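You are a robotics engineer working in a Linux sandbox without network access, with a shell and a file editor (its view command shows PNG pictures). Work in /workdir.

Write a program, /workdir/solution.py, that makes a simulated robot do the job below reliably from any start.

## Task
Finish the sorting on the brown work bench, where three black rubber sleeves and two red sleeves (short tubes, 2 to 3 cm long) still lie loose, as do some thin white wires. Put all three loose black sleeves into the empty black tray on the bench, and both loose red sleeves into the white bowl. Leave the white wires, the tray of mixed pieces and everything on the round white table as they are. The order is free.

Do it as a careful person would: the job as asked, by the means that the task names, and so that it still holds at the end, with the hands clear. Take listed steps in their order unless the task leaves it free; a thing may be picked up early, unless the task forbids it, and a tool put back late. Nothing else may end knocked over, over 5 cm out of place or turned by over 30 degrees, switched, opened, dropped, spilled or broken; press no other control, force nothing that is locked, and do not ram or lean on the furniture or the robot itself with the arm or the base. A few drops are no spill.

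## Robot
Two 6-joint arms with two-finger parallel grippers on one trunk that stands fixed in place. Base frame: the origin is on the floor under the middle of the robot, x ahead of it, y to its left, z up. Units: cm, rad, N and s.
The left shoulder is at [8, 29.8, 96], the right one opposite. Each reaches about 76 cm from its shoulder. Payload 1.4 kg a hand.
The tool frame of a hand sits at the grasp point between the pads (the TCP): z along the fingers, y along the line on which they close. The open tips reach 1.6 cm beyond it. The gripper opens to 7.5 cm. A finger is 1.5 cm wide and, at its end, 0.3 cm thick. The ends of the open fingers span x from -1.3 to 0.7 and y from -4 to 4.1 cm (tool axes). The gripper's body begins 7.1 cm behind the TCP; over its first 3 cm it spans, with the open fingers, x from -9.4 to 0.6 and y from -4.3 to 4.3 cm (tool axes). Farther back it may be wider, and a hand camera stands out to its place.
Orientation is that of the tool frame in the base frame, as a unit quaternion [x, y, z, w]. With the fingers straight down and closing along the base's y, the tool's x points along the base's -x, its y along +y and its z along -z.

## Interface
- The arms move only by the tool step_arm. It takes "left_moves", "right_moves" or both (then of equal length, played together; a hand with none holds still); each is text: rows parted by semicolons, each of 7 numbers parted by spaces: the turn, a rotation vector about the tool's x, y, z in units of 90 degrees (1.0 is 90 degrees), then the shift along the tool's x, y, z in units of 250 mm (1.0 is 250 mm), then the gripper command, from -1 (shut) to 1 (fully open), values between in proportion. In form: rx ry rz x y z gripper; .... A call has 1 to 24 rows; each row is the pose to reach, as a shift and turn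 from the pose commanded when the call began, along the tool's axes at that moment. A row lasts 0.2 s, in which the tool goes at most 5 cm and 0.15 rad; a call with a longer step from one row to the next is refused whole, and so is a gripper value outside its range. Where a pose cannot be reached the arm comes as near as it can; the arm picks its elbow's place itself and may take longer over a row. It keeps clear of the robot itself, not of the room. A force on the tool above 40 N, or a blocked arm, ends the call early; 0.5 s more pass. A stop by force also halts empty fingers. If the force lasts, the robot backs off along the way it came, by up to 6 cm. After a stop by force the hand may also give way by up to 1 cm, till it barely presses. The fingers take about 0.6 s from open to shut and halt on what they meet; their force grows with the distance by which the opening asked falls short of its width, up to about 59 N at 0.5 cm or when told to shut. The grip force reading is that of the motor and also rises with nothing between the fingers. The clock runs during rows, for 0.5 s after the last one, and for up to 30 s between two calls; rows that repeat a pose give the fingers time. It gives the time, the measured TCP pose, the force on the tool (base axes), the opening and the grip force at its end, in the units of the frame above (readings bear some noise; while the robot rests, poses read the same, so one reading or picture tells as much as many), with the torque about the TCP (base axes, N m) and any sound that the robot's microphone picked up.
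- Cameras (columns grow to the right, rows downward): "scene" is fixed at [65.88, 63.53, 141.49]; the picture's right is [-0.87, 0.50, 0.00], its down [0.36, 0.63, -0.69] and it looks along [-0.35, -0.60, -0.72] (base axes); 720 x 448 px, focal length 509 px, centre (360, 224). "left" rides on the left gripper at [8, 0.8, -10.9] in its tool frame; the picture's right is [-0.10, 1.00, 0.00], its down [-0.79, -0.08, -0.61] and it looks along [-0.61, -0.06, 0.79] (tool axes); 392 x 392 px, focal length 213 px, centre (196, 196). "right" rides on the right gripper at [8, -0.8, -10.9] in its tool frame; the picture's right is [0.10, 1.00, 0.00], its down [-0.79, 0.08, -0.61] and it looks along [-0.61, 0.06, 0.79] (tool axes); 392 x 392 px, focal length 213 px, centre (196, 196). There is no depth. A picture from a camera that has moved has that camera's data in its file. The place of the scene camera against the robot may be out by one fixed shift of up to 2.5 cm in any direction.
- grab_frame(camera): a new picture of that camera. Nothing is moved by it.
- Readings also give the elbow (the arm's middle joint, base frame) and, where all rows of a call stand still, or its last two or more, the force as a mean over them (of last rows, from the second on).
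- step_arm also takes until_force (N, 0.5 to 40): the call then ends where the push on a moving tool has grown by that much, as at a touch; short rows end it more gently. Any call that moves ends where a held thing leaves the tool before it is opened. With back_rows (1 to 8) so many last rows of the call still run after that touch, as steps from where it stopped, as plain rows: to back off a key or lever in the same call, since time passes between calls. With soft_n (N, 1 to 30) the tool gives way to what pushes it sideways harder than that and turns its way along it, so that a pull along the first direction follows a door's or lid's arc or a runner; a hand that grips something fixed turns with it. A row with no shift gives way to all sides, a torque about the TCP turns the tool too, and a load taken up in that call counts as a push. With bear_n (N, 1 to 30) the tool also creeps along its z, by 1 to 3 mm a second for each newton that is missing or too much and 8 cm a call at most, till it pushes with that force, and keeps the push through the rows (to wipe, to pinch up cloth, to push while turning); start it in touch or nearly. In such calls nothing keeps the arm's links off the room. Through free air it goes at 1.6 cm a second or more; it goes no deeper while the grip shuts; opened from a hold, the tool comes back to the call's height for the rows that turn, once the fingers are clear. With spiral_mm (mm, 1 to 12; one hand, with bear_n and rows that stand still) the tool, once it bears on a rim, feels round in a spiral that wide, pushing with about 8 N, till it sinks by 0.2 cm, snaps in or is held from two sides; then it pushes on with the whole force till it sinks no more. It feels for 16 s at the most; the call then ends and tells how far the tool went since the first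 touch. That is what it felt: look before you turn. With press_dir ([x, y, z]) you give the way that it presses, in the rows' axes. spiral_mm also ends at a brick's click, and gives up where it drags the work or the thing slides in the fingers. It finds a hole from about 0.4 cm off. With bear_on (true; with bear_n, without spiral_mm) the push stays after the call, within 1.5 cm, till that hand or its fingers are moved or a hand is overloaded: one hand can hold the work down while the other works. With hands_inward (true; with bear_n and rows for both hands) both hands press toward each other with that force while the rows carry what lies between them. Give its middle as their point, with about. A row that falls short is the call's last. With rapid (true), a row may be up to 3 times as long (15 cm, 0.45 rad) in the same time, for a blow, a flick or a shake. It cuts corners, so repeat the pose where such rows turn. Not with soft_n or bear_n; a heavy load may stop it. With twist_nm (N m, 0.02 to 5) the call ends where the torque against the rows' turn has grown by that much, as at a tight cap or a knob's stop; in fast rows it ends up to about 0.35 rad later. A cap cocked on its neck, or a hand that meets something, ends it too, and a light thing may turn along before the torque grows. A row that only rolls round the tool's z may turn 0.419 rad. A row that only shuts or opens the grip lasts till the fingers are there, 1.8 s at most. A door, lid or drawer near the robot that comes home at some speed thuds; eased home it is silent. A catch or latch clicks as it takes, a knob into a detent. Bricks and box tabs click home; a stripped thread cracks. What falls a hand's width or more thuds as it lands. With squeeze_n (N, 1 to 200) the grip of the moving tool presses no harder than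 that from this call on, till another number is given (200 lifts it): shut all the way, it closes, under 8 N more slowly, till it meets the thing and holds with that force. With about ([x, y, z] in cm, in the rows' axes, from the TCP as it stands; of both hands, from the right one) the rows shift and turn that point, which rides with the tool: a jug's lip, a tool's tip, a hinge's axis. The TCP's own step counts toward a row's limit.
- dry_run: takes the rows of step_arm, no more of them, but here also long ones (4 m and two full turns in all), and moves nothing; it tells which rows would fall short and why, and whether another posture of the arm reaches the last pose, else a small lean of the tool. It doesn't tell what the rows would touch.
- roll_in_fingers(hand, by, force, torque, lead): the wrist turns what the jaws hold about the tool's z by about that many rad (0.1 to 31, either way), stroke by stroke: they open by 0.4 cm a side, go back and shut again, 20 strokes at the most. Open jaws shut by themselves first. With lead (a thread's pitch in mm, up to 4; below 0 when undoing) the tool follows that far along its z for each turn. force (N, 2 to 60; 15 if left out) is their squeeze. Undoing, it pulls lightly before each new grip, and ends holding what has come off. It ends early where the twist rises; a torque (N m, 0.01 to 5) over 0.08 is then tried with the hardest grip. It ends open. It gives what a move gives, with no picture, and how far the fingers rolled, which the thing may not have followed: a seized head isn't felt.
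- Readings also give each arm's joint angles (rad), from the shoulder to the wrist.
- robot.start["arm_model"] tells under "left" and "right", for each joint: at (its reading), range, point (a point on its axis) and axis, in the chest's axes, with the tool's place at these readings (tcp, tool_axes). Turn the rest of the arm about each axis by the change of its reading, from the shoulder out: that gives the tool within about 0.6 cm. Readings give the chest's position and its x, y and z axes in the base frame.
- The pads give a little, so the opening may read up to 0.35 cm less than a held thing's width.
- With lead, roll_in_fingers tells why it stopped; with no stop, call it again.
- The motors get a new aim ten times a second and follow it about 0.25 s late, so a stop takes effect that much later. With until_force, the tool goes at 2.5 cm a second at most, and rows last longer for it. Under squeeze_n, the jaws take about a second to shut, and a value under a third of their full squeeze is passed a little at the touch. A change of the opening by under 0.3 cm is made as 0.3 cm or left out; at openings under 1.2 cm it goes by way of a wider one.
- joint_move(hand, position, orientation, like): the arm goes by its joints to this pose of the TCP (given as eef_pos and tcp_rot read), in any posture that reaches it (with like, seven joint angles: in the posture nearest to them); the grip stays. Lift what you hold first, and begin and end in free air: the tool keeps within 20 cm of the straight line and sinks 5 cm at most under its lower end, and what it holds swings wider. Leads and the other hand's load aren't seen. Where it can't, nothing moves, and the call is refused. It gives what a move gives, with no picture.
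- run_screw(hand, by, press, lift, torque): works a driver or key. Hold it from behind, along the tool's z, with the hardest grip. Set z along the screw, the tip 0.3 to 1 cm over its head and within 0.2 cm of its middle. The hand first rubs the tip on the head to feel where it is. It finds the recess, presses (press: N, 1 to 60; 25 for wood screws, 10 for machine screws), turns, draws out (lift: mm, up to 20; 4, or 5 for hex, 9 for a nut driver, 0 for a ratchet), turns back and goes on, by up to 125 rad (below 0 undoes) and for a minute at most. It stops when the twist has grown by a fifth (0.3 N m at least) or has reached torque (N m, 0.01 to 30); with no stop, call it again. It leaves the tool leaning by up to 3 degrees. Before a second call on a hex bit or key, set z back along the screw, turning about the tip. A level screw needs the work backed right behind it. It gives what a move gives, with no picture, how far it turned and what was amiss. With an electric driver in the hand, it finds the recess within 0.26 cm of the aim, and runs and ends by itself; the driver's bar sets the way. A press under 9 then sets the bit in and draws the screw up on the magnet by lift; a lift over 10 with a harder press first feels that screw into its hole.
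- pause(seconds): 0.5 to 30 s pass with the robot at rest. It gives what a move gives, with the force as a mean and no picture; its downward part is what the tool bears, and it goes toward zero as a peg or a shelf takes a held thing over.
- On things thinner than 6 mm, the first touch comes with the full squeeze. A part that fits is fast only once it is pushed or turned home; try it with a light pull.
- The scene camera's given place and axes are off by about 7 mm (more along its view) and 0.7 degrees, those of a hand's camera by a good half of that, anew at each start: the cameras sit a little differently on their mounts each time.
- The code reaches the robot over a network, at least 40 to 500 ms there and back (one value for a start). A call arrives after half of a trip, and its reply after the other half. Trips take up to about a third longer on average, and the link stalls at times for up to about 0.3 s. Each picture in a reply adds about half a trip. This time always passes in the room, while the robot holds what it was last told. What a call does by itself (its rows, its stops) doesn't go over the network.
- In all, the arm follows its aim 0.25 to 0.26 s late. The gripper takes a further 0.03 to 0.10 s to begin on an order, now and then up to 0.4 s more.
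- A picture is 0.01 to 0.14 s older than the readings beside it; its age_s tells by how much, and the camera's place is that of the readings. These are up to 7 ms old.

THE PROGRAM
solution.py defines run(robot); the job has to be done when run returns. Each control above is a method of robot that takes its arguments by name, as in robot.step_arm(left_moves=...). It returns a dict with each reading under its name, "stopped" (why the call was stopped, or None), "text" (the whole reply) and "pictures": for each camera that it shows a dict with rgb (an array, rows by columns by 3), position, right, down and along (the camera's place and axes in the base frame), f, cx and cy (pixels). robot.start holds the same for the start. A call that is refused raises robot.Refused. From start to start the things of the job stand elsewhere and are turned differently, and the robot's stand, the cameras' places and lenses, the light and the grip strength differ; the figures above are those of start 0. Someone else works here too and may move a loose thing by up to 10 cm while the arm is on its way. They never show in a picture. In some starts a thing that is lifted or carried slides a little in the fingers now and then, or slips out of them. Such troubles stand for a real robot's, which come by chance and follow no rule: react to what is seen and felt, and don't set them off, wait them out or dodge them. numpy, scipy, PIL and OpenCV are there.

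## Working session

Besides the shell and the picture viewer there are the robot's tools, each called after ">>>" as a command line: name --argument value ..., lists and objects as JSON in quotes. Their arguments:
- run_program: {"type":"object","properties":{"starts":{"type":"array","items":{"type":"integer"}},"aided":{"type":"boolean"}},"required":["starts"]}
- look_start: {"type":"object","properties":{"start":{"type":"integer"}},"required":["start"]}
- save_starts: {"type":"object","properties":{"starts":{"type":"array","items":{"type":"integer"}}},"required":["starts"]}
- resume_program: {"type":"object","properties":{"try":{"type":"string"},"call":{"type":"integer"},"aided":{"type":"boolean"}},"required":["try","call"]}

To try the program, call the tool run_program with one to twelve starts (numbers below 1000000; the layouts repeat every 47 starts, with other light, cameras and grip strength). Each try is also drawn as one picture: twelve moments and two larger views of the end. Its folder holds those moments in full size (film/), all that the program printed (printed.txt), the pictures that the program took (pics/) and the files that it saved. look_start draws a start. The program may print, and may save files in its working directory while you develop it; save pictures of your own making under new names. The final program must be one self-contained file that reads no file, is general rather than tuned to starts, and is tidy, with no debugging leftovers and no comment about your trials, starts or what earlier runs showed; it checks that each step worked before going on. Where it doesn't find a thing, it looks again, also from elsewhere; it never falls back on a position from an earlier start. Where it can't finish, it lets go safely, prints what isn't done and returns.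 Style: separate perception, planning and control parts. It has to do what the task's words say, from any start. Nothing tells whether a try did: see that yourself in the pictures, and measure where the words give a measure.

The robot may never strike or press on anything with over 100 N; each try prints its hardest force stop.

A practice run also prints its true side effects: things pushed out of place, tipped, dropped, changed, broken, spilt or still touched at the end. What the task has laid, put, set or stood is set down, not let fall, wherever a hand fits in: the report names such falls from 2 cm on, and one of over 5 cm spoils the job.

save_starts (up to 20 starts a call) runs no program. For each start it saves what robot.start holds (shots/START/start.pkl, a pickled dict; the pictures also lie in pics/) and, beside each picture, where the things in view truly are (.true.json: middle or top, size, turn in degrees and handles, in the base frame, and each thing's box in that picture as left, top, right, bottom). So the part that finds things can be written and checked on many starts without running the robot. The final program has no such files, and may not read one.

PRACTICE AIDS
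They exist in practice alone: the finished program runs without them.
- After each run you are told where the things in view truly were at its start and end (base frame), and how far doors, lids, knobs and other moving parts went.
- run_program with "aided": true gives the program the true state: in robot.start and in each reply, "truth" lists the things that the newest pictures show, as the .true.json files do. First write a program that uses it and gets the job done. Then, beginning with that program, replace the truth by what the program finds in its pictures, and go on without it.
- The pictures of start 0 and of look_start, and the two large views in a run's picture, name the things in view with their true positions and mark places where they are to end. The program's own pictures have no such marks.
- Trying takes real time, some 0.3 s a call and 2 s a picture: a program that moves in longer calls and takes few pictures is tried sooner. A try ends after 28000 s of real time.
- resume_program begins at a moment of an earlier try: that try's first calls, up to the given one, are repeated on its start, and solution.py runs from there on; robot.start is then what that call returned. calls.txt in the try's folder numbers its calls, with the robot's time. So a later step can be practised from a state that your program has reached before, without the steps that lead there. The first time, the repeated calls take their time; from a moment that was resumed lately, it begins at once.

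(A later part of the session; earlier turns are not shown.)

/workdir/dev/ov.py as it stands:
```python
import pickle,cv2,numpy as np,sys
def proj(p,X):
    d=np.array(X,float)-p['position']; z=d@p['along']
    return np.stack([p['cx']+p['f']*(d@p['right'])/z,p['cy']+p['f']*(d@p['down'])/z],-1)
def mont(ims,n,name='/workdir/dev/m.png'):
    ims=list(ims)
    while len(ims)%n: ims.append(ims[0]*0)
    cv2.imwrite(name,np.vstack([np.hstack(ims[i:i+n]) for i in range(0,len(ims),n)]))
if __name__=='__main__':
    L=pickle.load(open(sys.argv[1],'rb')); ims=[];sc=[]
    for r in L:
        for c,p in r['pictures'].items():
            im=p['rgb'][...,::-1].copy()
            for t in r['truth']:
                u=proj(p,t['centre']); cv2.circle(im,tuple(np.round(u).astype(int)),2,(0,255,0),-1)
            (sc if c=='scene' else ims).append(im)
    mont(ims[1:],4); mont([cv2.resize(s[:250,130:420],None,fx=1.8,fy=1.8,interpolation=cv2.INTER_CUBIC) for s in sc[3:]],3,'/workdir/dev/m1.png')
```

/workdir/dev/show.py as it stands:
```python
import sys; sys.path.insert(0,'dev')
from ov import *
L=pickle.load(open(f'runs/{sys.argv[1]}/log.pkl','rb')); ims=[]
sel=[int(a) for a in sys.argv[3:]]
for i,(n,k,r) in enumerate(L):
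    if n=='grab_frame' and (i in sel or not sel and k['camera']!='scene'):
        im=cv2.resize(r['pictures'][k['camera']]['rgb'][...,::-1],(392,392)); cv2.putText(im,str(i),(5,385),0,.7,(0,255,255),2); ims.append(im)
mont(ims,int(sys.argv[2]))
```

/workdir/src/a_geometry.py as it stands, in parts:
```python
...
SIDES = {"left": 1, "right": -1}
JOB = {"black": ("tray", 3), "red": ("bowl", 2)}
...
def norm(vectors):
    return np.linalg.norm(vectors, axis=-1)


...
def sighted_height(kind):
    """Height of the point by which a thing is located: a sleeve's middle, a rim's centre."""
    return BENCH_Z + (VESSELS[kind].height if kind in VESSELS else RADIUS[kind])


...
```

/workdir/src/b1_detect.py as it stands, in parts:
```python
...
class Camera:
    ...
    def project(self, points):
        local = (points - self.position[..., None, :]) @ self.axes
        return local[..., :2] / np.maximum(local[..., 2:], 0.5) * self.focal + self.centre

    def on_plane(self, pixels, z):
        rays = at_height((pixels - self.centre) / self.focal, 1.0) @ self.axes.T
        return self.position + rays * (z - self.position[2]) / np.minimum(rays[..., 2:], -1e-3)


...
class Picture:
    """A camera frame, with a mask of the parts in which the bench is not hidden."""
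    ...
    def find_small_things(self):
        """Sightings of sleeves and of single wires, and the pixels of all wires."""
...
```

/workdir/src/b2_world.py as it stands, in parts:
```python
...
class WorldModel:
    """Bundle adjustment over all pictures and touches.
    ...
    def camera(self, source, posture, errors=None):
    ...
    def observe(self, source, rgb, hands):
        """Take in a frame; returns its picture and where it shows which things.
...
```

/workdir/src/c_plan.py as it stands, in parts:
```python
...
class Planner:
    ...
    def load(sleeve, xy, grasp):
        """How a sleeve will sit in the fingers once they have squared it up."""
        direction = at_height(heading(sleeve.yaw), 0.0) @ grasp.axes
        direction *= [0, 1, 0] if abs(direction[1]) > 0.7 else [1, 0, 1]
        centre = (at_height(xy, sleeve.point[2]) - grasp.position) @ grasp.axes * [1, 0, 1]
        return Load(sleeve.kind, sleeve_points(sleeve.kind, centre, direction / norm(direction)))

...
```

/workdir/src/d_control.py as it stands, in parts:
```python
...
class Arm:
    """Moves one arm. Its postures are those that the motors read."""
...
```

View /workdir/dev/m.png

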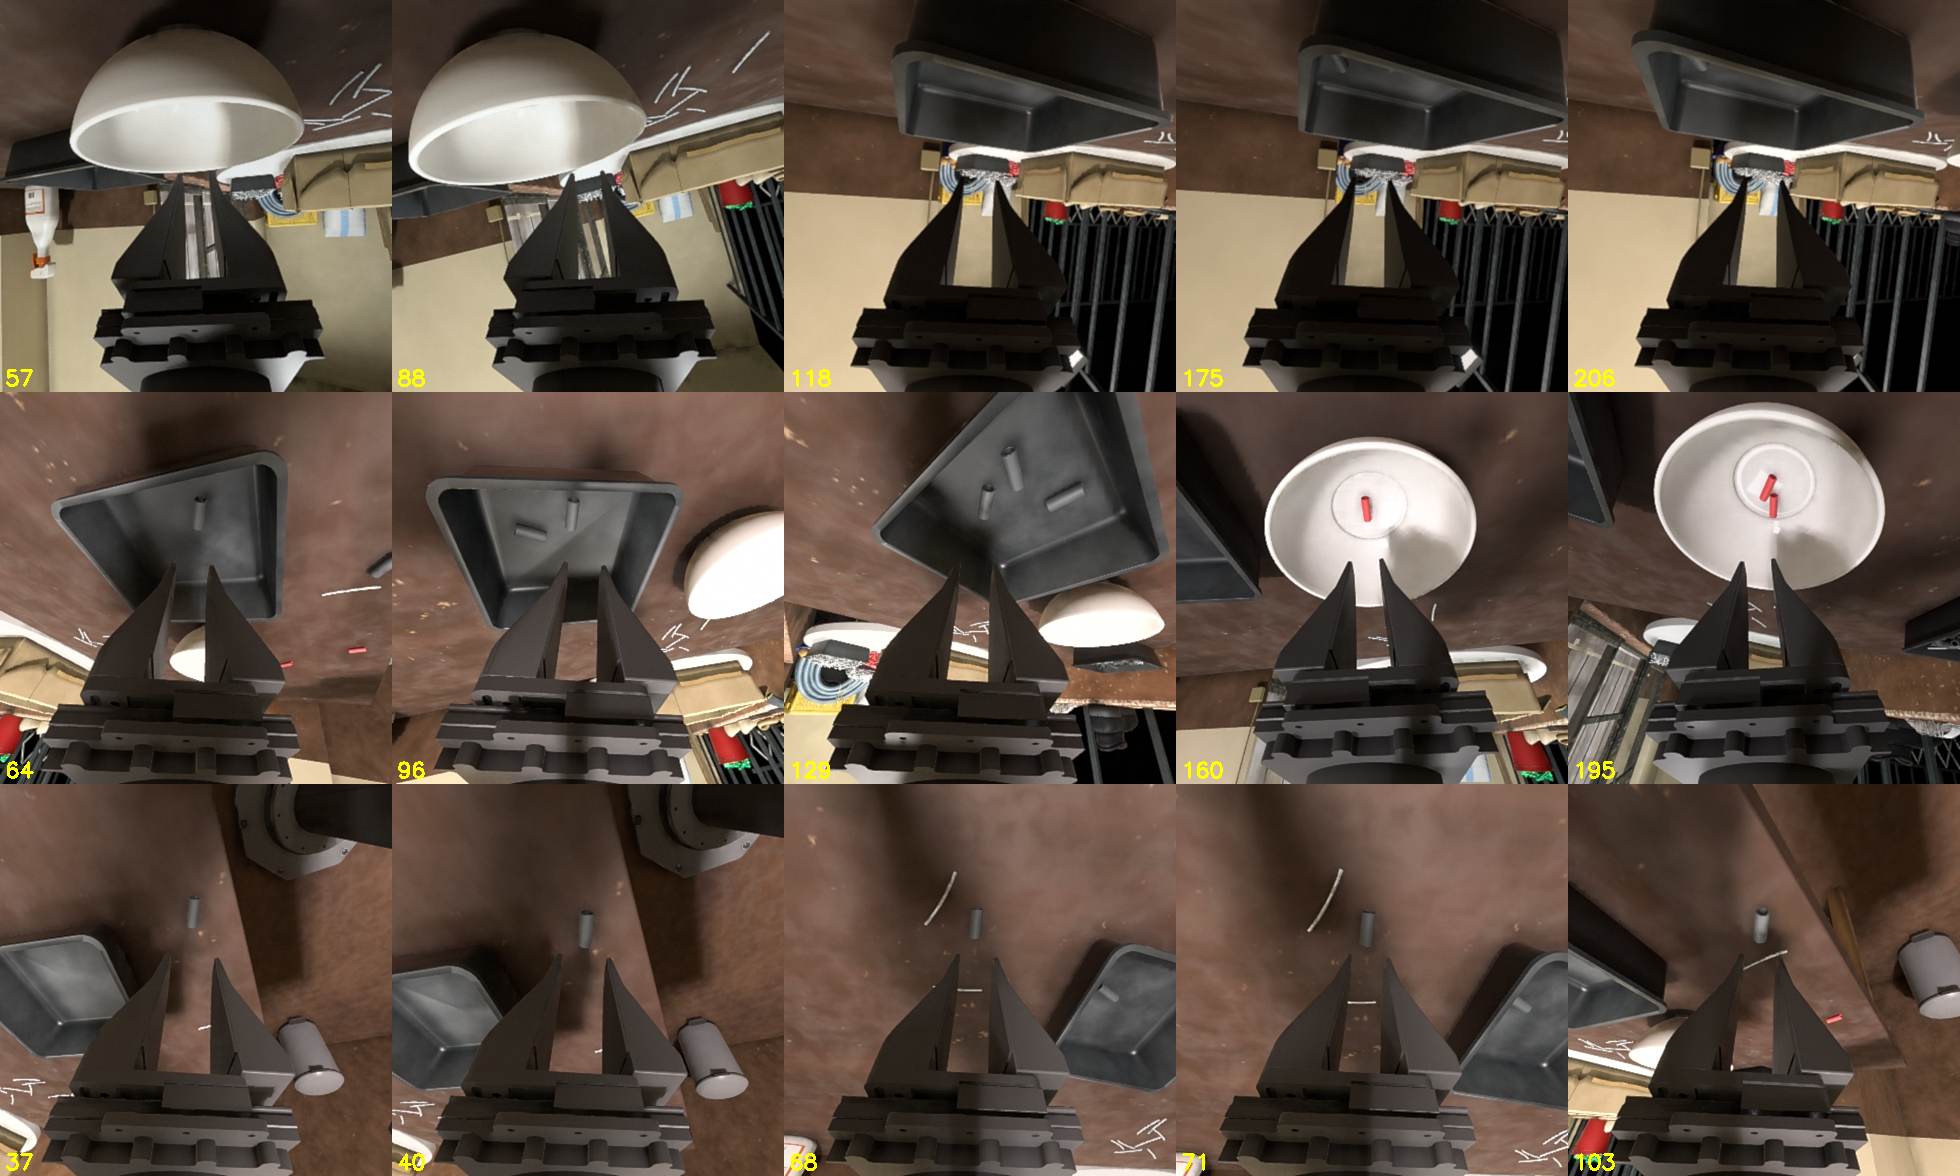

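```bash
cd /workdir && python3 dev/show.py 012_start5 3 107 110 126 164 169 172; python3 - <<'E'
import pickle
L=pickle.load(open('runs/012_start5/log.pkl','rb'))
for i in list(range(114,123))+list(range(44,51))+list(range(140,148))+list(range(484,492)):
    n,k,r=L[i]
    print(i,n,r['clock'],r['right_eef_pos'],r['right_contact_force'],r['right_opening'],r['right_finger_force'],r['stopped'])
print(L[120][2]['text'])
print(L[491][2]['text'])
E
```

```text
114 step_arm 188.3 [32.64, -28.21, 73.81] [0.3, 0.9, 1.2] 2.91 0.1 None
115 step_arm 189.3 [32.56, -28.19, 73.43] [-0.9, -0.2, 3.7] 2.91 0.1 None
116 step_arm 190.4 [32.56, -28.2, 73.4] [-0.9, -0.7, 8.0] 2.91 0.0 None
117 step_arm 191.4 [32.57, -28.18, 73.36] [-3.5, -0.8, 12.6] 2.89 0.0 None
118 step_arm 192.4 [32.58, -28.14, 73.35] [-4.1, -1.4, 15.7] 2.89 0.2 None
119 step_arm 193.4 [32.57, -28.18, 73.38] [-2.9, -0.6, 10.3] 2.89 0.1 None
120 step_arm 199.8 [32.79, -28.09, 73.36] [-2.3, -1.1, 10.1] 2.22 14.3 None
121 step_arm 202.3 [32.44, -28.15, 82.57] [-0.3, -0.1, -3.2] 0.0 14.7 None
122 step_arm 203.3 [32.47, -28.14, 82.57] [-0.1, 0.0, -1.2] 0.0 14.8 None
44 step_arm 83.7 [38.94, -14.1, 73.58] [-3.6, -1.2, 2.5] 2.81 0.3 None
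45 step_arm 84.7 [38.97, -14.08, 73.55] [-3.3, -2.1, 4.7] 2.81 0.6 None
46 step_arm 85.7 [38.98, -14.08, 73.53] [-2.5, -2.2, 6.1] 2.81 0.4 None
47 step_arm 86.7 [38.98, -14.06, 73.48] [-4.2, -1.6, 7.4] 2.81 1.3 None
48 step_arm 87.8 [38.99, -14.1, 73.51] [-1.2, -0.7, 6.3] 2.81 0.4 None
49 step_arm 91.0 [38.92, -14.21, 73.54] [-1.8, -1.2, 5.4] 0.7 29.6 None
50 step_arm 93.4 [38.71, -14.45, 82.25] [-3.9, -1.0, -1.8] 0.7 29.3 None
140 step_arm 233.0 [35.31, -38.49, 73.84] [-1.4, 0.7, 2.2] 2.91 0.0 None
141 step_arm 234.0 [35.37, -38.51, 73.64] [-0.4, 0.5, 3.7] 2.91 0.1 None
142 step_arm 235.0 [35.38, -38.49, 73.62] [0.5, 0.3, 5.2] 2.91 0.1 None
143 step_arm 236.0 [35.38, -38.48, 73.59] [-1.1, 0.9, 7.8] 2.91 0.3 None
144 step_arm 237.0 [35.37, -38.49, 73.58] [-3.1, 0.8, 11.5] 2.91 0.2 None
145 step_arm 238.0 [35.38, -38.49, 73.61] [-3.2, 0.2, 7.4] 2.91 0.3 None
146 step_arm 241.3 [35.13, -38.28, 73.59] [-0.6, 0.4, 6.8] 0.78 19.8 None
147 step_arm 243.5 [34.79, -38.17, 82.47] [-1.4, 0.6, -2.3] 0.65 54.7 None
484 step_arm 761.5 [32.44, -28.31, 73.68] [-0.1, 0.2, 1.8] 2.91 0.1 None
485 step_arm 762.5 [32.4, -28.35, 73.42] [-1.0, 0.8, 5.0] 2.91 0.0 None
486 step_arm 763.5 [32.41, -28.34, 73.4] [-2.4, -0.5, 8.2] 2.89 0.0 None
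487 step_arm 764.5 [32.4, -28.3, 73.37] [-2.9, 0.0, 11.1] 2.89 0.1 None
488 step_arm 765.6 [32.41, -28.27, 73.33] [-4.3, -1.0, 14.9] 2.87 0.0 None
489 step_arm 766.6 [32.41, -28.26, 73.37] [-3.3, -1.1, 10.7] 2.89 0.0 None
490 step_arm 773.1 [32.67, -28.27, 73.37] [-2.7, -1.2, 10.9] 2.03 13.9 None
491 step_arm 775.3 [32.32, -28.23, 82.55] [0.2, -0.9, -2.3] 0.0 37.2 None
clock: 199.8
left_eef_pos: [22.11, 35.98, 96.99]
left_tcp_rot: [-0.178, 0.984, -0.002, 0.002]
left_contact_force: [-0.2, 0.7, -0.3]
left_mean force: [0.23, 0.02, -0.13]
left_moment: [0.0, -0.01, -0.03]
left_opening: 2.79
left_finger_force: 0.1
left_joint angles: [-0.36, -0.218, 0.0, 2.059, 1.297, 1.566, -0.002]
left_elbow: [2.52, 28.69, 121.79]
right_eef_pos: [32.79, -28.09, 73.36]
right_tcp_rot: [0.619, 0.785, 0.001, 0.02]
right_contact_force: [-2.3, -1.1, 10.1]
right_mean force: [-2.7, -0.84, 10.27]
right_moment: [0.04, -0.19, -0.11]
right_opening: 2.22
right_finger_force: 14.3
right_joint angles: [-0.073, 0.489, 0.0, 2.365, 0.253, 1.592, 1.262]
right_elbow: [20.4, -31.0, 119.3]
right joints allow a turn about the tool's z of: [0.698, -3.491]
chest position: [-0.02, -0.01, 96.0]
chest axes: [[1.0, 0.0, 0.0002], [0.0, 1.0, 0.0], [-0.0002, 0.0, 1.0]]
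clock: 775.3
left_eef_pos: [22.02, 36.08, 96.99]
left_tcp_rot: [-0.176, 0.984, 0.001, -0.001]
left_contact_force: [-0.9, -0.5, 0.1]
left_moment: [0.01, -0.01, -0.04]
left_opening: 2.79
left_finger_force: 0.0
left_joint angles: [-0.36, -0.215, 0.0, 2.056, 1.302, 1.573, -0.003]
left_elbow: [2.6, 28.69, 121.79]
right_eef_pos: [32.32, -28.23, 82.55]
right_tcp_rot: [0.6, 0.8, -0.002, 0.012]
right_contact_force: [0.2, -0.9, -2.3]
right_moment: [-0.02, -0.03, 0.04]
right_opening: 0.0
right_finger_force: 37.2
right_joint angles: [-0.079, 0.195, 0.0, 2.264, 0.665, 1.587, 1.21]
right_elbow: [13.1, -30.59, 121.89]
right joints allow a turn about the tool's z of: [0.698, -3.491]
chest position: [-0.01, -0.01, 96.0]
chest axes: [[1.0, 0.0, 0.0], [0.0, 1.0, 0.0], [0.0, 0.0, 1.0]]
heard: thud, thud
```

View /workdir/dev/m.png

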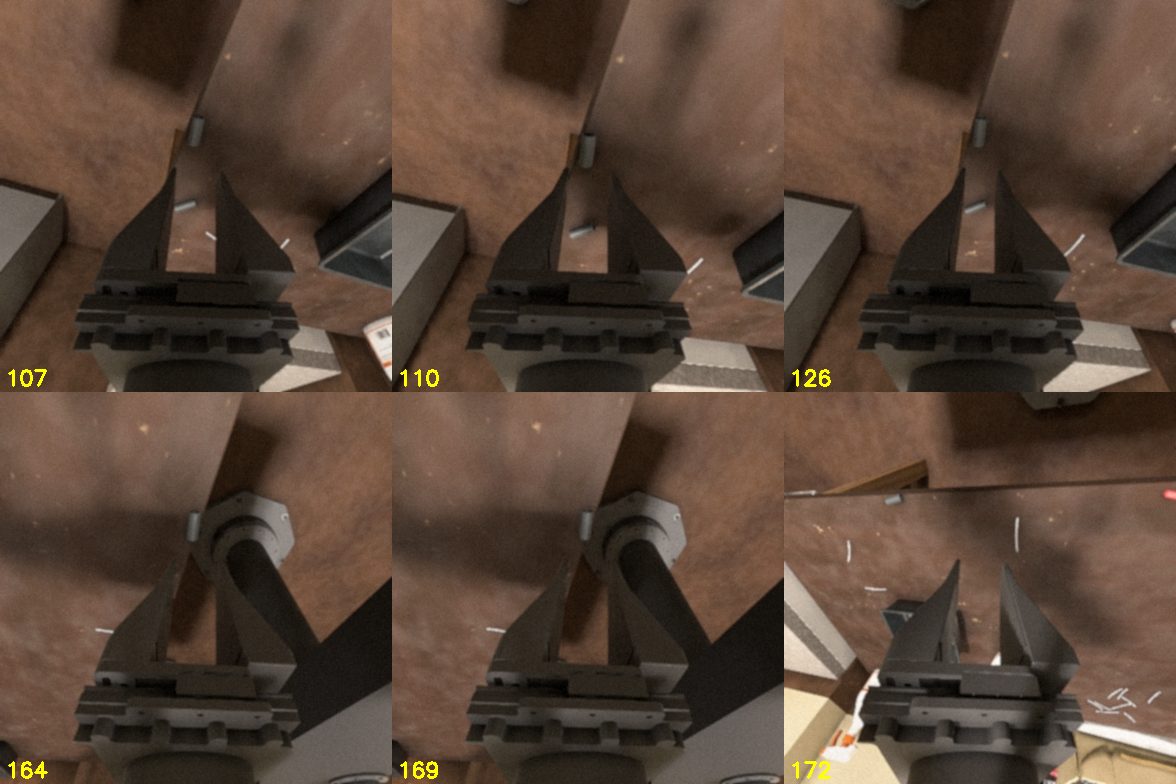

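```bash
cd /workdir && cat dev/p3.py dev/ed.py dev/pl.py; for s in 1 2 3 4 6; do echo == $s; grep "touch\|grip\|down\|Setb\|open" runs/012_start$s/out.txt | cut -c1-150; done
```

```text
import sys,pickle,time,glob,os; os.environ['OMP_NUM_THREADS']='1'; sys.path.insert(0,'dev')
from ov import mont
exec(''.join(open(f).read() for f in ('src/a_geometry.py','src/b1_detect.py','src/b2_world.py','src/d_control.py')))
np.set_printoptions(precision=2,suppress=True,linewidth=200)
MT=pickle.load(open('dev/mount.pkl','rb'))
def replay(run,verbose=False,cb=None):
    L=pickle.load(open(f'{run}/log.pkl','rb'))
    class R: start=L[0][2]
    arms={s:Arm(R,s) for s in SIDES}; W=WorldModel(R.start,arms); T={}
    for i,(n,k,r) in enumerate(L):
        for t in r.get('truth',[]): T[t['name'],tuple(t['centre'])]=t
        if n=='step_arm':
            for a in arms.values(): a.reading=r
        if n=='grab_frame':
            c=k['camera']; t=time.time(); P,th=W.observe(c,r['pictures'][c]['rgb'],{s:(a.posture,a.opening) for s,a in arms.items()})
            if verbose: print(i,c,' '.join(f"{x.kind[:2]}{x.xy.round().astype(int)}"+('*' if x.seen==1 else '') for x in th),'MISS',[(x.kind,x.xy.round()) for x in W.things if x.missed and x.seen>1 and x.present],f'{time.time()-t:.1f}s')
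    return W,list(T.values()),L
if __name__=='__main__':
  for s in map(int,sys.argv[2:]):
    W,T,L=replay(glob.glob(f'runs/0[01][09]_start{s}')[0],sys.argv[1]=='v')
    o=[]
    for x in W.present('black','red','bowl','tray'):
        d=min([x.xy-t['centre'][:2] for t in T if x.kind in t['name']],key=norm)
        o.append(f"{x.kind[:2]}{x.seen}:"+(f'{d[0]:.1f},{d[1]:.1f}' if norm(d)<3 else f'FALSE{x.xy.round()}'))
    r=np.concatenate([m for m,_ in W._residuals()])
    print(s,' '.join(o),'n',len(W.things),'rms %.2f'%r.std(),[(t.xy.round(),t.seen) for t in W.things if t.kind=='mixed'],W.errors[[14,29]])
    for h in SIDES if sys.argv[1]=='v' else ():
        e=W.errors[W.ERRORS[h]]; sd=np.sqrt(np.diag(W.covariance))[W.ERRORS[h]]
        print('    ',h[0],np.degrees(e[:6]).round(1),e[6:9],'mount-fingers',e[9:12]-MT[s,h][:3],'sd',sd[9:12])
    pickle.dump((W.errors,[(t.kind,t.xy,t.yaw,t.seen) for t in W.present()]),open(f'dev/cal{s}.pkl','wb'))
def edit(f,*pairs):
    f='/workdir/src/'+f+'.py'; s=open(f).read()
    for a,b in pairs:
        assert s.count(a)>=1,(f,a); s=s.replace(a,b)
    open(f,'w').write(s)
# plan-only test on calibrated worlds
import sys,pickle,time,glob,os; os.environ['OMP_NUM_THREADS']='1'; sys.path.insert(0,'.')
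from solution import *
np.set_printoptions(precision=2,suppress=True,linewidth=200)
for s in map(int,sys.argv[1:]):
    class R: start=pickle.load(open(f'shots/{s}/start.pkl','rb'))
    S=Sorter(R); W=S.world; W.errors,th=pickle.load(open(f'dev/cal{s}.pkl','rb'))
    W.things=[Thing(k,xy,yaw,36+2*i,seen=seen) for i,(k,xy,yaw,seen) in enumerate(th)]; W.wire_points=lambda:np.zeros((0,3)); W.covariance=np.diag(np.r_[W.PRIOR,np.ones(2*len(th))*.2]**2)
    t=time.time(); o=[]
    for sl in W.present(*JOB):
        if sl.seen<2: continue
        c=[]
        for side in SIDES:
            q=S.planner.parking(side); g=S.planner.grasp(side,sl,sl.xy,q); r=g and S.planner.into_vessel(side,S.planner.load(sl,sl.xy,g),W.vessel(JOB[sl.kind][0]),[],q)
            if r: c.append((g.cost+r.cost,f"{sl.kind[0]}{side[0].upper()} g{g.cost:.1f}{'E'*(g.opening>3.5)} r{r.cost:.1f}/{np.degrees(np.arccos(-r.axes[2,2])):.0f}°/{(r.position+r.axes@PINCH)[2]-73.1:.1f}"))
        o.append(min(c)[1] if c else f'NONE{sl.kind}{sl.xy}')
    t1=time.time(); S.planner.viewpoint('left',q,S.cells,S.unseen/100)
    print(s,' | '.join(o),'%.1fs %.1fs'%(t1-t,time.time()-t1))
== 1
   touch right True tip height 0.15 off [0.15 0.01] r 41
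   [50 t80] grip 0.84 12.4 TRUE at [42.4, -10.6, 72.6] in tool [-0.19  0.03  1.04]
   [62 t95] down False [ 0.01 -0.01 -0.1 ] TRUE at [56.8, -1.4, 73.5] in tool [-0.29 -0.2   0.98]
   [63 t96] open TRUE at [57.2, -1.2, 73.0] in tool [-0.47 -0.2   1.56]
   touch right True tip height 0.24 off [-0.    0.08] r 50
   [82 t122] grip 0.72 26.6 TRUE at [35.2, 9.6, 72.6] in tool [ 0.06 -0.15  1.14]
   [93 t137] down False [-0.03 -0.04 -0.1 ] TRUE at [60.4, -2.9, 73.7] in tool [-0.14 -0.23  0.87]
   [94 t138] open TRUE at [60.2, -2.8, 72.9] in tool [-0.21  0.16  1.43]
   touch right True tip height 0.05 off [ 0.   -0.02] r 32
   [113 t162] grip 0.82 15.4 TRUE at [36.5, -20.2, 72.6] in tool [-0.42  0.05  1.07]
   [124 t177] down False [-0.14 -0.06 -0.21] TRUE at [60.3, 0.6, 73.6] in tool [-0.03 -0.38  1.03]
   [125 t179] open TRUE at [60.1, 0.7, 73.0] in tool [-0.13  0.15  1.51]
   touch left True tip height 0.04 off [0.32 0.04] r 47
   [147 t209] grip 0.7 10.9 TRUE at [53.0, 29.8, 72.4] in tool [ 0.04 -0.07  1.32]
   [158 t222] down False [-0.12 -0.05 -0.17] TRUE at [67.0, 24.0, 73.5] in tool [-0.1   0.02  1.28]
   [159 t224] open TRUE at [67.1, 24.0, 73.2] in tool [-0.07  0.04  1.47]
   touch left True tip height 0.06 off [0.01 0.  ] r 36
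   [180 t250] grip 0.65 41.0 TRUE at [41.1, 35.9, 72.4] in tool [-0.31 -0.12  1.28]
   [191 t265] down False [-0.03 -0.   -0.07] TRUE at [69.1, 23.8, 74.2] in tool [-0.42  0.03  1.24]
   [192 t267] open TRUE at [67.1, 24.0, 73.2] in tool [1.56 0.04 0.52]
== 2
   touch right True tip height 0.18 off [-0.04 -0.01] r 39
   [48 t91] grip 0.85 9.5 TRUE at [44.1, -18.0, 72.6] in tool [-0.22 -0.07  1.06]
   [59 t107] down False [ 0.03  0.01 -0.11] TRUE at [61.8, -18.1, 73.5] in tool [-0.26  0.03  0.88]
   [60 t109] open TRUE at [62.0, -17.6, 73.0] in tool [-0.41  0.47  1.43]
   touch right True tip height 0.23 off [ 0.   -0.01] r 31
   [79 t144] grip 0.71 27.1 TRUE at [35.7, -20.1, 72.6] in tool [-0.24 -0.12  1.15]
   [90 t161] down False [-0.03  0.04 -0.06] TRUE at [66.3, -16.8, 73.6] in tool [0.   0.12 0.85]
   [91 t163] open TRUE at [66.1, -16.8, 73.0] in tool [ 0.02 -0.16  1.21]
   touch right True tip height 0.10 off [-0.03  0.02] r 35
   [110 t195] grip 0.87 9.5 TRUE at [40.2, -38.3, 72.6] in tool [0.21 0.03 1.07]
   [121 t212] down False [ 0.   -0.   -0.12] TRUE at [64.4, -21.9, 73.5] in tool [-0.05 -0.16  0.85]
   [122 t214] open TRUE at [64.7, -22.3, 73.0] in tool [-0.24 -0.58  1.35]
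   touch left True tip height 0.01 off [ 0.18 -0.06] r 47
   [145 t254] grip 0.66 17.1 TRUE at [49.7, 9.9, 72.4] in tool [ 0.05 -0.08  1.32]
   [156 t269] down False [-0.05 -0.03 -0.07] TRUE at [62.6, 8.8, 73.6] in tool [-0.08 -0.2   1.19]
   [157 t271] open TRUE at [62.7, 8.8, 73.2] in tool [-0.21 -0.19  1.37]
   touch left True tip height 0.06 off [-0.   -0.01] r 38
   [177 t304] grip 0.65 44.2 TRUE at [43.1, 20.2, 72.4] in tool [-0.14  0.06  1.32]
   [188 t321] down False [ 0.02 -0.01 -0.08] TRUE at [64.8, 8.5, 74.2] in tool [-0.37  0.08  1.07]
   [189 t323] open TRUE at [62.7, 8.8, 73.2] in tool [1.62 0.17 0.47]
== 3
   touch right True tip height 0.08 off [ 0.03 -0.04] r 33
   [49 t109] grip 0.73 25.4 TRUE at [38.9, -30.5, 72.6] in tool [-0.11 -0.04  1.02]
   [59 t127] down False [-0.07 -0.01 -0.06] TRUE at [61.5, -32.8, 73.1] in tool [-0.04 -0.34  0.94]
   [60 t129] open TRUE at [61.1, -32.7, 73.0] in tool [-0.06 -0.76  1.  ]
   touch right True tip height 0.03 off [-0.01 -0.02] r 39
   [79 t163] grip 0.76 17.7 TRUE at [42.9, -21.7, 72.6] in tool [ 0.08 -0.17  1.16]
   [92 t184] down False [ 0.15  0.02 -0.06] TRUE at [61.1, -36.1, 73.5] in tool [0.33 0.29 0.96]
   [93 t186] open TRUE at [61.2, -36.6, 72.9] in tool [ 0.11 -0.11  1.2 ]
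   touch right True tip height -0.03 off [ 0.04 -0.07] r 48
   [115 t224] grip 0.63 43.1 TRUE at [44.5, -2.4, 72.4] in tool [-0.03  0.35  1.2 ]
   [125 t242] down False [-0.02  0.07 -0.07] TRUE at [55.1, -9.6, 73.5] in tool [0.3  0.47 1.01]
   [126 t244] open TRUE at [55.1, -9.5, 73.2] in tool [0.32 0.82 1.24]
   touch right True tip height 0.05 off [-0.03  0.01] r 55
   [144 t278] grip 0.63 43.1 TRUE at [43.3, 10.7, 72.4] in tool [-0.02  0.39  1.38]
   [155 t298] down False [-0.01 -0.01 -0.16] TRUE at [57.5, -10.4, 73.6] in tool [-0.34 -0.01  1.33]
   [156 t300] open TRUE at [57.5, -10.5, 73.2] in tool [-0.35  0.04  1.6 ]
   touch right True tip height -0.05 off [-0.03 -0.  ] r 38
   [195 t382] grip 0.79 13.2 TRUE at [44.3, -26.1, 72.7] in tool [-0.01  0.05  0.95]
   [204 t398] down False [-0.43  0.19 -0.1 ] TRUE at [63.6, -37.6, 73.2] in tool [0.17 0.6  0.93]
   [205 t400] open TRUE at [63.6, -37.3, 73.0] in tool [0.08 1.06 1.27]
== 4
   touch right True tip height 0.26 off [0.05 0.02] r 45
   [49 t93] grip 0.85 11.9 TRUE at [42.2, -4.0, 72.6] in tool [-0.22  0.12  1.09]
   [60 t109] down False [-0.23 -0.14 -0.59] TRUE at [70.0, -16.6, 73.4] in tool [-0.38 -0.15  0.87]
   [61 t111] open TRUE at [71.7, -16.6, 73.0] in tool [-0.24 -0.69  2.22]
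Setback with a black sleeve: the sleeve is not where it was
   touch right True tip height -0.03 off [ 0.1  -0.03] r 53
   [94 t166] grip 0.7 25.5 TRUE at [54.3, -7.6, 72.6] in tool [0.14 0.03 1.04]
   [105 t181] down False [-0.09 -0.05 -0.17] TRUE at [67.5, -12.4, 73.5] in tool [0.12 0.21 0.97]
   [106 t184] open TRUE at [67.6, -12.5, 73.0] in tool [ 0.24 -0.17  1.47]
   touch left True tip height 0.21 off [ 0.06 -0.06] r 36
   [127 t217] grip 0.64 48.1 TRUE at [39.5, 17.7, 72.4] in tool [0.13 0.06 1.35]
   [138 t234] down False [-0.08  0.06 -0.16] TRUE at [53.8, 10.6, 73.3] in tool [ 0.04 -0.03  1.22]
   [139 t236] open TRUE at [53.8, 10.6, 73.2] in tool [ 0.19 -0.07  1.32]
   touch left True tip height 0.03 off [-0.05  0.  ] r 40
   [159 t268] grip 0.64 48.7 TRUE at [44.9, 26.1, 72.4] in tool [-0.21  0.12  1.2 ]
   [170 t286] down False [-0.04 -0.   -0.27] TRUE at [56.0, 9.9, 73.6] in tool [-0.41  0.14  1.18]
   [171 t288] open TRUE at [56.2, 9.6, 73.2] in tool [-0.22  0.18  1.67]
   touch right True tip height 0.16 off [0.22 0.04] r 42
   [207 t354] grip 0.85 9.9 TRUE at [38.0, -2.6, 72.6] in tool [-0.14  0.02  1.27]
   [218 t371] down False [-0.18 -0.14 -0.06] TRUE at [66.0, -15.8, 74.0] in tool [-0.    0.13  0.99]
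   [219 t373] open TRUE at [66.8, -16.5, 73.0] in tool [-0.29 -0.36  2.24]
== 6
   touch right True tip height 0.11 off [0.07 0.03] r 48
   [51 t95] grip 0.86 10.4 TRUE at [41.8, 2.0, 72.6] in tool [0.34 0.03 1.08]
   [61 t110] down False [-0.11 -0.08 -0.09] TRUE at [66.1, -2.7, 74.0] in tool [-0.02 -0.31  0.77]
   [62 t111] open TRUE at [67.3, -2.3, 73.0] in tool [ 0.07 -0.6   2.28]
   touch right True tip height 0.19 off [0.07 0.07] r 39
   [81 t140] grip 0.82 12.9 TRUE at [35.2, -4.3, 72.6] in tool [-0.37 -0.13  1.14]
   [93 t157] down False [-0.01 -0.02 -0.08] TRUE at [60.3, -0.5, 73.9] in tool [-0.48 -0.41  0.71]
   [94 t159] open TRUE at [60.7, -0.5, 73.0] in tool [-0.6  -0.57  1.39]
   touch right True tip height 0.06 off [0.06 0.01] r 35
   [113 t186] grip 0.8 15.9 TRUE at [36.9, -12.8, 72.6] in tool [-0.26 -0.14  1.11]
   [123 t201] down False [ 0.04  0.01 -0.22] TRUE at [59.8, -3.8, 73.6] in tool [-0.05 -0.08  0.92]
   [124 t203] open TRUE at [60.3, -3.8, 73.0] in tool [-0.25 -0.24  1.8 ]
   touch left True tip height 0.06 off [ 0.04 -0.03] r 36
   [145 t238] grip 0.63 49.3 TRUE at [40.2, 19.5, 72.4] in tool [-0.22  0.11  1.2 ]
   [157 t253] down False [-0.01 -0.05 -0.24] TRUE at [59.7, 22.0, 73.8] in tool [-0.26  0.05  0.89]
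   [158 t255] open TRUE at [59.8, 22.0, 73.2] in tool [-0.25 -0.05  1.48]
   touch left True tip height -0.13 off [0.06 0.03] r 35
   [178 t285] grip 0.67 20.1 TRUE at [39.8, 38.7, 72.4] in tool [-0.3  -0.24  1.19]
   [191 t303] down False [ 0.04 -0.04 -0.13] TRUE at [61.5, 21.9, 74.1] in tool [-0.25 -0.02  0.96]
   [192 t305] open TRUE at [61.8, 22.3, 73.2] in tool [-0.15  0.4   1.68]
```

```bash
cd /workdir && grep -v "feel\|option" runs/012_start3/out.txt | grep "look\|PICK" | cut -c1-200; echo; grep -v "feel\|option" runs/012_start4/out.txt | grep "look\|PICK\|Setb" | cut -c1-200 | head -30
```

```text
  [5 t8] look scene bo[ 55.5 -11.6]* tr[ 64.4 -37. ]* bl[ 38.6 -33.2]* bl[ 43.7 -28.6]* bl[ 42.9 -23.8]* re[44.4 -4.3]* re[42.9  8.9]* wi[ 42.5 -49.5]*
  [8 t16] look left bl[ 44.7 -27.3] re[45.  -3.3] bl[ 44.  -22.5] bl[ 39.6 -31.6] re[43.7  9.6] wi[ 39.4 -12.1]*
  [11 t25] look left bl[ 39.3 -30.8] bl[ 44.3 -26.5] bl[ 43.6 -21.8] re[44.8 -2.5] re[43.5 10.5] bo[55.7 -9.9]
  [14 t31] look left re[43.7 10.3] re[45.  -2.8] bl[ 43.8 -22.3] bl[ 44.4 -27.1] bl[ 39.3 -31.5] bo[ 55.9 -10.5] tr[ 64.4 -35.1] wi[ 39.2 -11.9]*
  [18 t41] look left re[44.9 -2.3] re[43.6 10.8] bl[ 43.8 -21.6] bl[ 44.5 -26.4] bo[ 56.1 -10.1] wi[ 39.3 -11.4]
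  [23 t53] look right bl[ 43.8 -21.3] bl[ 44.5 -26. ] bl[ 39.5 -30.4] wi[ 43.3 -46.2] re[45.  -2.2] bo[55.8 -9.7] bl[ 30.9 -18.9]*
  [27 t64] look right bl[ 39.3 -30.5] re[44.8 -2.2] re[43.5 11. ] bl[ 43.6 -21.3] bl[ 44.3 -26. ] wi[ 39.1 -11.1] bo[55.6 -9.4]
  [30 t71] look right bo[55.9 -9.7] bl[ 43.5 -21.4] re[44.9 -2.2] re[43.6 10.8] bl[ 44.3 -26.1] wi[ 39.1 -11.1] bl[ 39.2 -30.5] tr[ 64.4 -34.4]
  [33 t80] look right tr[ 64.1 -34.5] bl[ 39.1 -30.6] bl[ 44.2 -26.2] bl[ 43.6 -21.5] wi[ 52.8 -45.2]*
[33 t80] PICK black [ 39.12 -30.54] right False
  [36 t86] look right bl[ 39.2 -30.5] bl[ 44.2 -26.1] bl[ 43.5 -21.4]
  [39 t91] look right bl[ 44.2 -26.1] bl[ 39.2 -30.5] bl[ 43.5 -21.4]
  [53 t116] look right tr[ 64.5 -34. ] wi[ 43.  -46.7] bl[ 31.9 -52.3]*
  [63 t133] look right tr[ 64.8 -34.2]
[63 t133] PICK black [ 43.57 -21.44] right False
  [66 t140] look right wi[ 42.9 -46.8] bl[ 43.6 -21.4] bo[55.9 -9.8] bl[ 43.8 -26.3]
  [69 t145] look right bl[ 43.6 -21.4] bl[ 43.5 -26.5]*
  [83 t170] look right tr[ 64.5 -34.6]
  [97 t191] look right tr[ 64.8 -34.5]
[97 t191] PICK red [44.87 -2.3 ] right False
  [101 t200] look right wi[ 39.1 -11.2] re[43.6 10.9] re[45.  -2.2]
  [104 t205] look right re[43.5 10.7] re[45.  -2.3]
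  [119 t231] look right bo[56.3 -9.7]
  [129 t248] look right bo[56.3 -9.5]
[129 t248] PICK red [43.58 10.83] right False
  [132 t257] look right re[43.8 11.2]
  [135 t262] look right re[43.6 11. ]
  [148 t286] look right bo[55.8 -9.8] bl[30.4 -5.4]*
  [159 t304] look right bo[55.8 -9.6] bl[31.3 -6.8]*
  [162 t311] look right tr[ 64.1 -34.5] bl[ 44.1 -26.3] bl[25.6  1.8]* wi[ 52.8 -45.2]* wi[ 39.  -11.3]*
  [165 t318] look right bo[55.6 -9.5] wi[ 38.8 -11.4] bl[31.6  0.2]* wi[89.7 13.5]* wi[89.7 15.2]* wi[82.1 16.2]* wi[80.9 24.5]*
  [171 t332] look left 
  [174 t341] look left bo[55.6 -9.5] tr[ 63.9 -33.9] bl[31.5  6.2]*
  [175 t341] look scene bl[ 44.1 -26.2] bo[55.8 -9.7] tr[ 64.2 -34.5] wi[ 42.9 -46.8]*
[175 t341] PICK black [ 43.82 -26.42] right False
  [181 t358] look right wi[ 39.  -11.1] bl[ 44.2 -26.1]
  [184 t363] look right bl[ 44.2 -26.1]
  [201 t392] look right tr[ 65.1 -34.6]
  [208 t404] look right tr[ 64.3 -34.1]
  [211 t411] look scene bo[55.8 -9.5] wi[ 43.  -46.7]* tr[ 64.3 -34. ]

  [5 t7] look scene bo[53.5  7.8]* tr[ 68.9 -17.9]* bl[ 53.7 -10.7]* bl[41.6 -7.3]* bl[36.8 -5.9]* re[39.1 15.4]* re[45.1 23.5]* wi[ 43.4 -29. ]*
  [8 t13] look left bl[54.7 -8.1] re[45.7 25.4] re[40.  17.5] bl[42.7 -4.7] bl[38.1 -3.2] bo[54. 10.] wi[40.8 10. ]*
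  [11 t19] look left tr[ 69.2 -14.3] re[45.8 25.8] re[40.  17.8] bl[54.6 -7.5] bl[42.7 -4.2] bl[38.  -2.7] wi[40.7 10.4] bo[54.3 10.4] wi[ 54.7 -23.3]*
  [15 t29] look left re[39.6 17.7] bl[37.7 -2.7] bl[42.4 -4.2] bl[54.2 -7.6] wi[40.4 10.3] wi[ 54.3 -23.4] wi[ 44.3 -25.3]
  [18 t34] look left re[45.5 25.9] re[39.7 17.9] bl[42.5 -4.1] bl[54.4 -7.5] wi[ 54.6 -23.3] bo[54.1 10.5] tr[ 69.3 -13.8] bl[36.8  9.7]* bl[36.8 21.4]*
  [24 t47] look right re[39.8 17.8] bl[42.6 -4. ] re[45.6 25.9] wi[ 54.5 -23.1] wi[40.6 10.4] wi[ 44.4 -25.1] bo[54.1 10.8]
  [27 t54] look right bl[54.7 -7.4] wi[ 54.8 -23.2] tr[ 69.4 -14.5]
  [30 t60] look right re[45.4 26.1] re[39.5 17.9] bo[53.9 10.5] bl[54.4 -7.3] wi[40.3 10.5] tr[ 69.2 -14.1] bl[36.  19.2]*
  [33 t66] look right bl[42.6 -4. ] bl[38.  -2.7] wi[40.6 10.5] re[45.5 26. ] re[39.6 17.8] bo[53.8 10.5]
[33 t66] PICK black [42.63 -4.08] right False
  [36 t74] look right bl[54.5 -7.5] re[39.8 17.9] bl[42.6 -4. ] bo[54.4 10.2]
  [39 t78] look right bl[42.6 -4.1] bl[37.9 -2.7] bl[54.4 -7.5]
  [53 t100] look right tr[ 69.3 -14.4]
  [64 t115] look right tr[ 69.1 -14.1]
[64 t115] PICK black [37.89 -2.71] right False
  [67 t123] look right bl[53.8 -7.2] bo[54.1 10.8]
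Setback with a black sleeve: the sleeve is not where it was
  [72 t129] look right bo[54.  10.7] bl[54.  -7.4]
  [75 t136] look right re[45.6 25.8] re[39.8 17.8] wi[ 54.5 -23.2] wi[40.6 10.4] wi[ 44.4 -25.2] bo[54.1 10.7]
  [76 t136] look scene bl[54.3 -7.5] re[39.7 17.8] re[45.5 25.8] wi[ 44.4 -25.1] bo[54.  10.5] tr[ 69.1 -14.1] bl[37.8 -2.8]*
[76 t136] PICK black [54.27 -7.46] right False
  [80 t146] look right tr[ 68.6 -14. ] bl[54.3 -7.5] bo[54.  10.2]
  [83 t150] look right bl[54.3 -7.5]
  [98 t171] look right tr[ 68.8 -14. ]
  [109 t187] look right tr[ 68.9 -14.1]
[109 t187] PICK red [39.69 17.81] left False
  [114 t198] look left re[39.8 17.7] re[45.6 25.7] bo[54.  10.2]
  [117 t203] look left re[45.6 25.7] re[39.8 17.7]
  [131 t223] look left bo[54.  10.4] wi[ 44.3 -25. ]
  [142 t239] look left bo[54.2 10.5]
```

```bash
cd /workdir && python3 dev/show.py 012_start3 4 66 69 148 165 && cp dev/m.png dev/m1.png && python3 dev/show.py 012_start4 4 18 24 67 75 && python3 -c "
import cv2,numpy as np
cv2.imwrite('dev/m.png',np.vstack([cv2.imread('dev/m1.png'),cv2.imread('dev/m.png')]))"
```

```text
(no output)
```

View /workdir/dev/m.png

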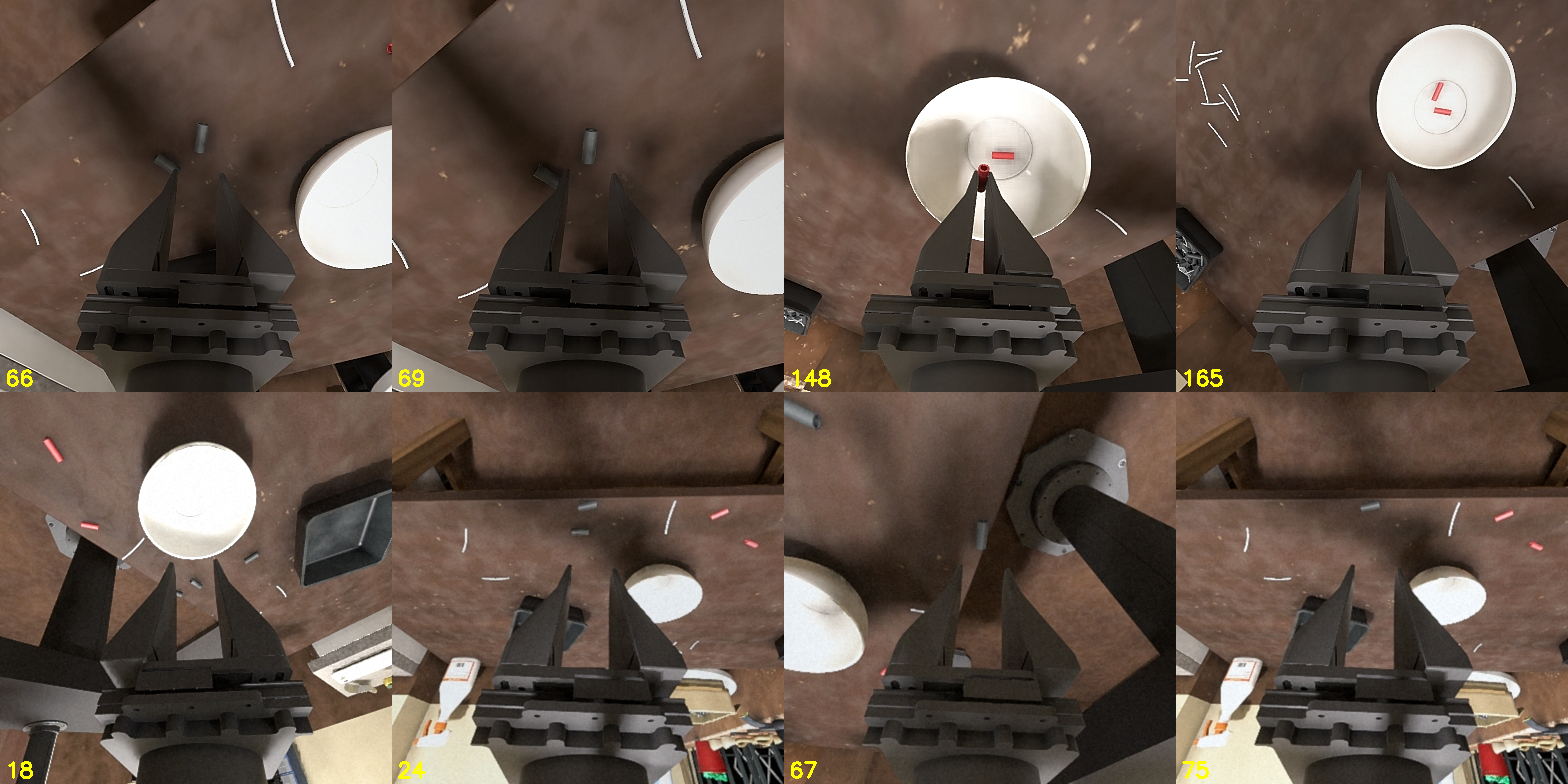

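```bash
cd /workdir && cat > dev/bench_make.py <<'E'
# cache (rgb, camera, free mask, true sleeves) for every logged frame
import sys,pickle,time,glob,os; os.environ['OMP_NUM_THREADS']='1'; sys.path.insert(0,'dev')
exec(''.join(open(f).read() for f in ('src/a_geometry.py','src/b1_detect.py','src/b2_world.py','src/d_control.py')))
os.makedirs('dev/bench',exist_ok=True)
for run in sys.argv[1:]:
    L=pickle.load(open(f'{run}/log.pkl','rb'))
    class R: start=L[0][2]
    arms={s:Arm(R,s) for s in SIDES}; W=WorldModel(R.start,arms); F=[]
    for i,(n,k,r) in enumerate(L):
        if not isinstance(r,dict): continue
        if n in('step_arm','joint_move'):
            for a in arms.values(): a.reading=r
        if n=='grab_frame' and len(F)<45:
            c=k['camera']; hands={s:(a.posture,a.opening) for s,a in arms.items()}; rgb=r['pictures'][c]['rgb']
            P,th=W.observe(c,rgb,hands)
            F.append((i,c,rgb,W.views[-1],P.free,r.get('truth',[]),hands))
    out=[]
    for i,c,rgb,v,free,T,hands in F:
        cam=W.camera(c,v.posture); out.append(dict(i=i,src=c,rgb=rgb,cam=(cam.position,cam.axes,cam.focal,cam.centre),free=free,truth=T,opening=hands[c][1] if c in hands else None))
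    pickle.dump(out,open('dev/bench/'+os.path.basename(run)+'.pkl','wb')); print(run,len(out),flush=True)
E
ls -d runs/009_* runs/010_* runs/011_* runs/012_* | xargs -P2 -n4 python3 dev/bench_make.py 2>&1 | tail -30; python3 -c "
import pickle
B=pickle.load(open('dev/bench/012_start4.pkl','rb')); print(B[5]['truth'])"
```

```text
runs/009_start0 14
runs/009_start4 14
runs/009_start1 14
runs/009_start5 14
runs/009_start2 14
runs/009_start6 14
runs/009_start3 14
runs/009_start7 14
runs/010_start12 14
runs/009_start8 14
runs/009_start9 14
runs/010_start13 14
runs/010_start10 14
runs/010_start16 14
runs/010_start11 14
runs/010_start18 14
runs/010_start17 14
runs/010_start19 14
runs/012_start1 30
runs/011_start0 31
runs/012_start2 30
runs/011_start13 34
runs/012_start3 35
runs/012_start5 45
runs/012_start4 39
runs/012_start6 31
[{'name': 'black sleeve', 'centre': [42.5, -4.0, 72.6], 'size': [2.9, 1.2, 1.1], 'yaw': -88.0, 'tilt': 0, 'foot_top_z': [72.0, 73.1]}, {'name': 'spare tray', 'centre': [69.3, -14.1, 74.7], 'size': [16.2, 16.2, 5.5], 'yaw': 66.0, 'tilt': 0, 'foot_top_z': [72.0, 77.5]}, {'name': 'black sleeve', 'centre': [54.4, -7.3, 72.6], 'size': [2.9, 1.2, 1.1], 'yaw': -6.0, 'tilt': 0, 'foot_top_z': [72.0, 73.1]}, {'name': 'black sleeve', 'centre': [37.9, -2.6, 72.6], 'size': [2.9, 1.2, 1.1], 'yaw': 102.0, 'tilt': 0, 'foot_top_z': [72.0, 73.1]}, {'name': 'red sleeve', 'centre': [45.5, 25.9, 72.4], 'size': [2.3, 0.8, 0.7], 'yaw': 66.0, 'tilt': 0, 'foot_top_z': [72.0, 72.7]}, {'name': 'cereal bowl', 'centre': [54.1, 10.6, 75.4], 'size': [15.0, 14.8, 6.8], 'yaw': -1.0, 'tilt': 0, 'foot_top_z': [72.0, 78.8]}, {'name': 'red sleeve', 'centre': [39.7, 17.9, 72.4], 'size': [2.3, 0.8, 0.7], 'yaw': 120.0, 'tilt': 0, 'foot_top_z': [72.0, 72.7]}, {'name': 'white wire', 'centre':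 [40.5, 10.5, 72.1], 'size': [5.8, 0.4, 0.3], 'yaw': 0.0, 'tilt': 0, 'foot_top_z': [72.0, 72.3]}, {'name': 'white wire', 'centre': [44.5, -25.0, 72.1], 'size': [5.8, 0.5, 0.3], 'yaw': -30.0, 'tilt': 0, 'foot_top_z': [72.0, 72.3]}, {'name': 'white wire', 'centre': [54.5, -23.0, 72.1], 'size': [5.8, 0.5, 0.3], 'yaw': -90.0, 'tilt': 0, 'foot_top_z': [72.0, 72.3]}]
```

```bash
cd /workdir && cat > dev/bench.py <<'E'
import sys,pickle,time,glob,os; os.environ['OMP_NUM_THREADS']='1'; sys.path.insert(0,'dev')
from ov import mont
from multiprocessing import Pool
exec(''.join(open(f).read() for f in ('src/a_geometry.py','src/b1_detect.py')))
cv2.setNumThreads(1)
def crop(f,px,txt):
    im=cv2.getRectSubPix(np.ascontiguousarray(f['rgb'][...,::-1]),(64,64),tuple(map(float,px))); im=cv2.resize(im,(128,128),interpolation=cv2.INTER_CUBIC)
    cv2.putText(im,txt,(1,10),0,.36,(0,255,255),1); return im
def one(fn):
    hits=[];miss=[];false=[];nm=fn.split('/')[-1][1:-4].replace('_start',':')
    for f in pickle.load(open(fn,'rb')):
        P=Picture(f['rgb'],Camera(*f['cam'])); P.free=f['free']
        S=[s for s in P.find_small_things()[0] if s.kind in JOB]; used=set()
        for t in f['truth']:
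            k=t['name'].split()[0]
            if 'sleeve' not in t['name']: continue
            p=np.array(t['centre']); loose=abs(p[2]-sighted_height(k))<0.12
            c=[(norm(P.camera.on_plane(s.pixel,p[2])-p),j) for j,s in enumerate(S) if s.kind==k]
            d,j=min(c,default=(9,0))
            shows=P.shows(p[None])[0]
            if d<2.5:
                used.add(j)
                if loose: hits.append((d,abs((np.degrees(S[j].yaw)-t['yaw']+90)%180-90),S[j].score,shows,f['src']=='scene',crop(f,S[j].pixel,f"{nm} {f['i']} {d:.1f} {S[j].score:.2f}")))
            elif loose and shows: miss.append(crop(f,P.camera.project(p[None])[0],f"{nm} {f['i']}"))
        for j,s in enumerate(S):
            if j not in used:
                p=P.camera.on_plane(s.pixel,72.5); false.append((s.score,p[:2],crop(f,s.pixel,f"{nm} {f['i']} {s.score:.2f} {p[0]:.0f},{p[1]:.0f}")))
    return hits,miss,false
if __name__=='__main__':
    with Pool(2) as p: R=p.map(one,sorted(glob.glob('dev/bench/*.pkl')))
    H,M,F=[sum((r[i] for r in R),[]) for i in range(3)]
    h=np.array([x[:5] for x in H])
    print('hits',len(H),'shown',h[:,3].sum(),'miss',len(M),'false',len(F),'err pct',np.percentile(h[:,0],[50,90,99]).round(2),'>0.7:',(h[:,0]>.7).sum(),'yaw',np.percentile(h[:,1],[50,90,99]).round(1),'score',np.percentile(h[:,2],[1,10,50]).round(2))
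    blank=np.zeros((128,128,3),np.uint8); pad=lambda l,n:(l+[blank]*n)[:n]
    mont(pad(M,36)+pad([x[2] for x in sorted(F,key=lambda x:-x[0])],36)+pad([x[5] for x in sorted(H,key=lambda x:-x[0])],24),12)
E
time python3 dev/bench.py
```

```text
hits 1139 shown 1019.0 miss 15 false 106 err pct [0.2  0.37 0.67] >0.7: 9 yaw [ 1.4  6.4 18.6] score [0.6 0.7 0.8]
real	0m25.746s
user	0m46.114s
sys	0m2.318s
```

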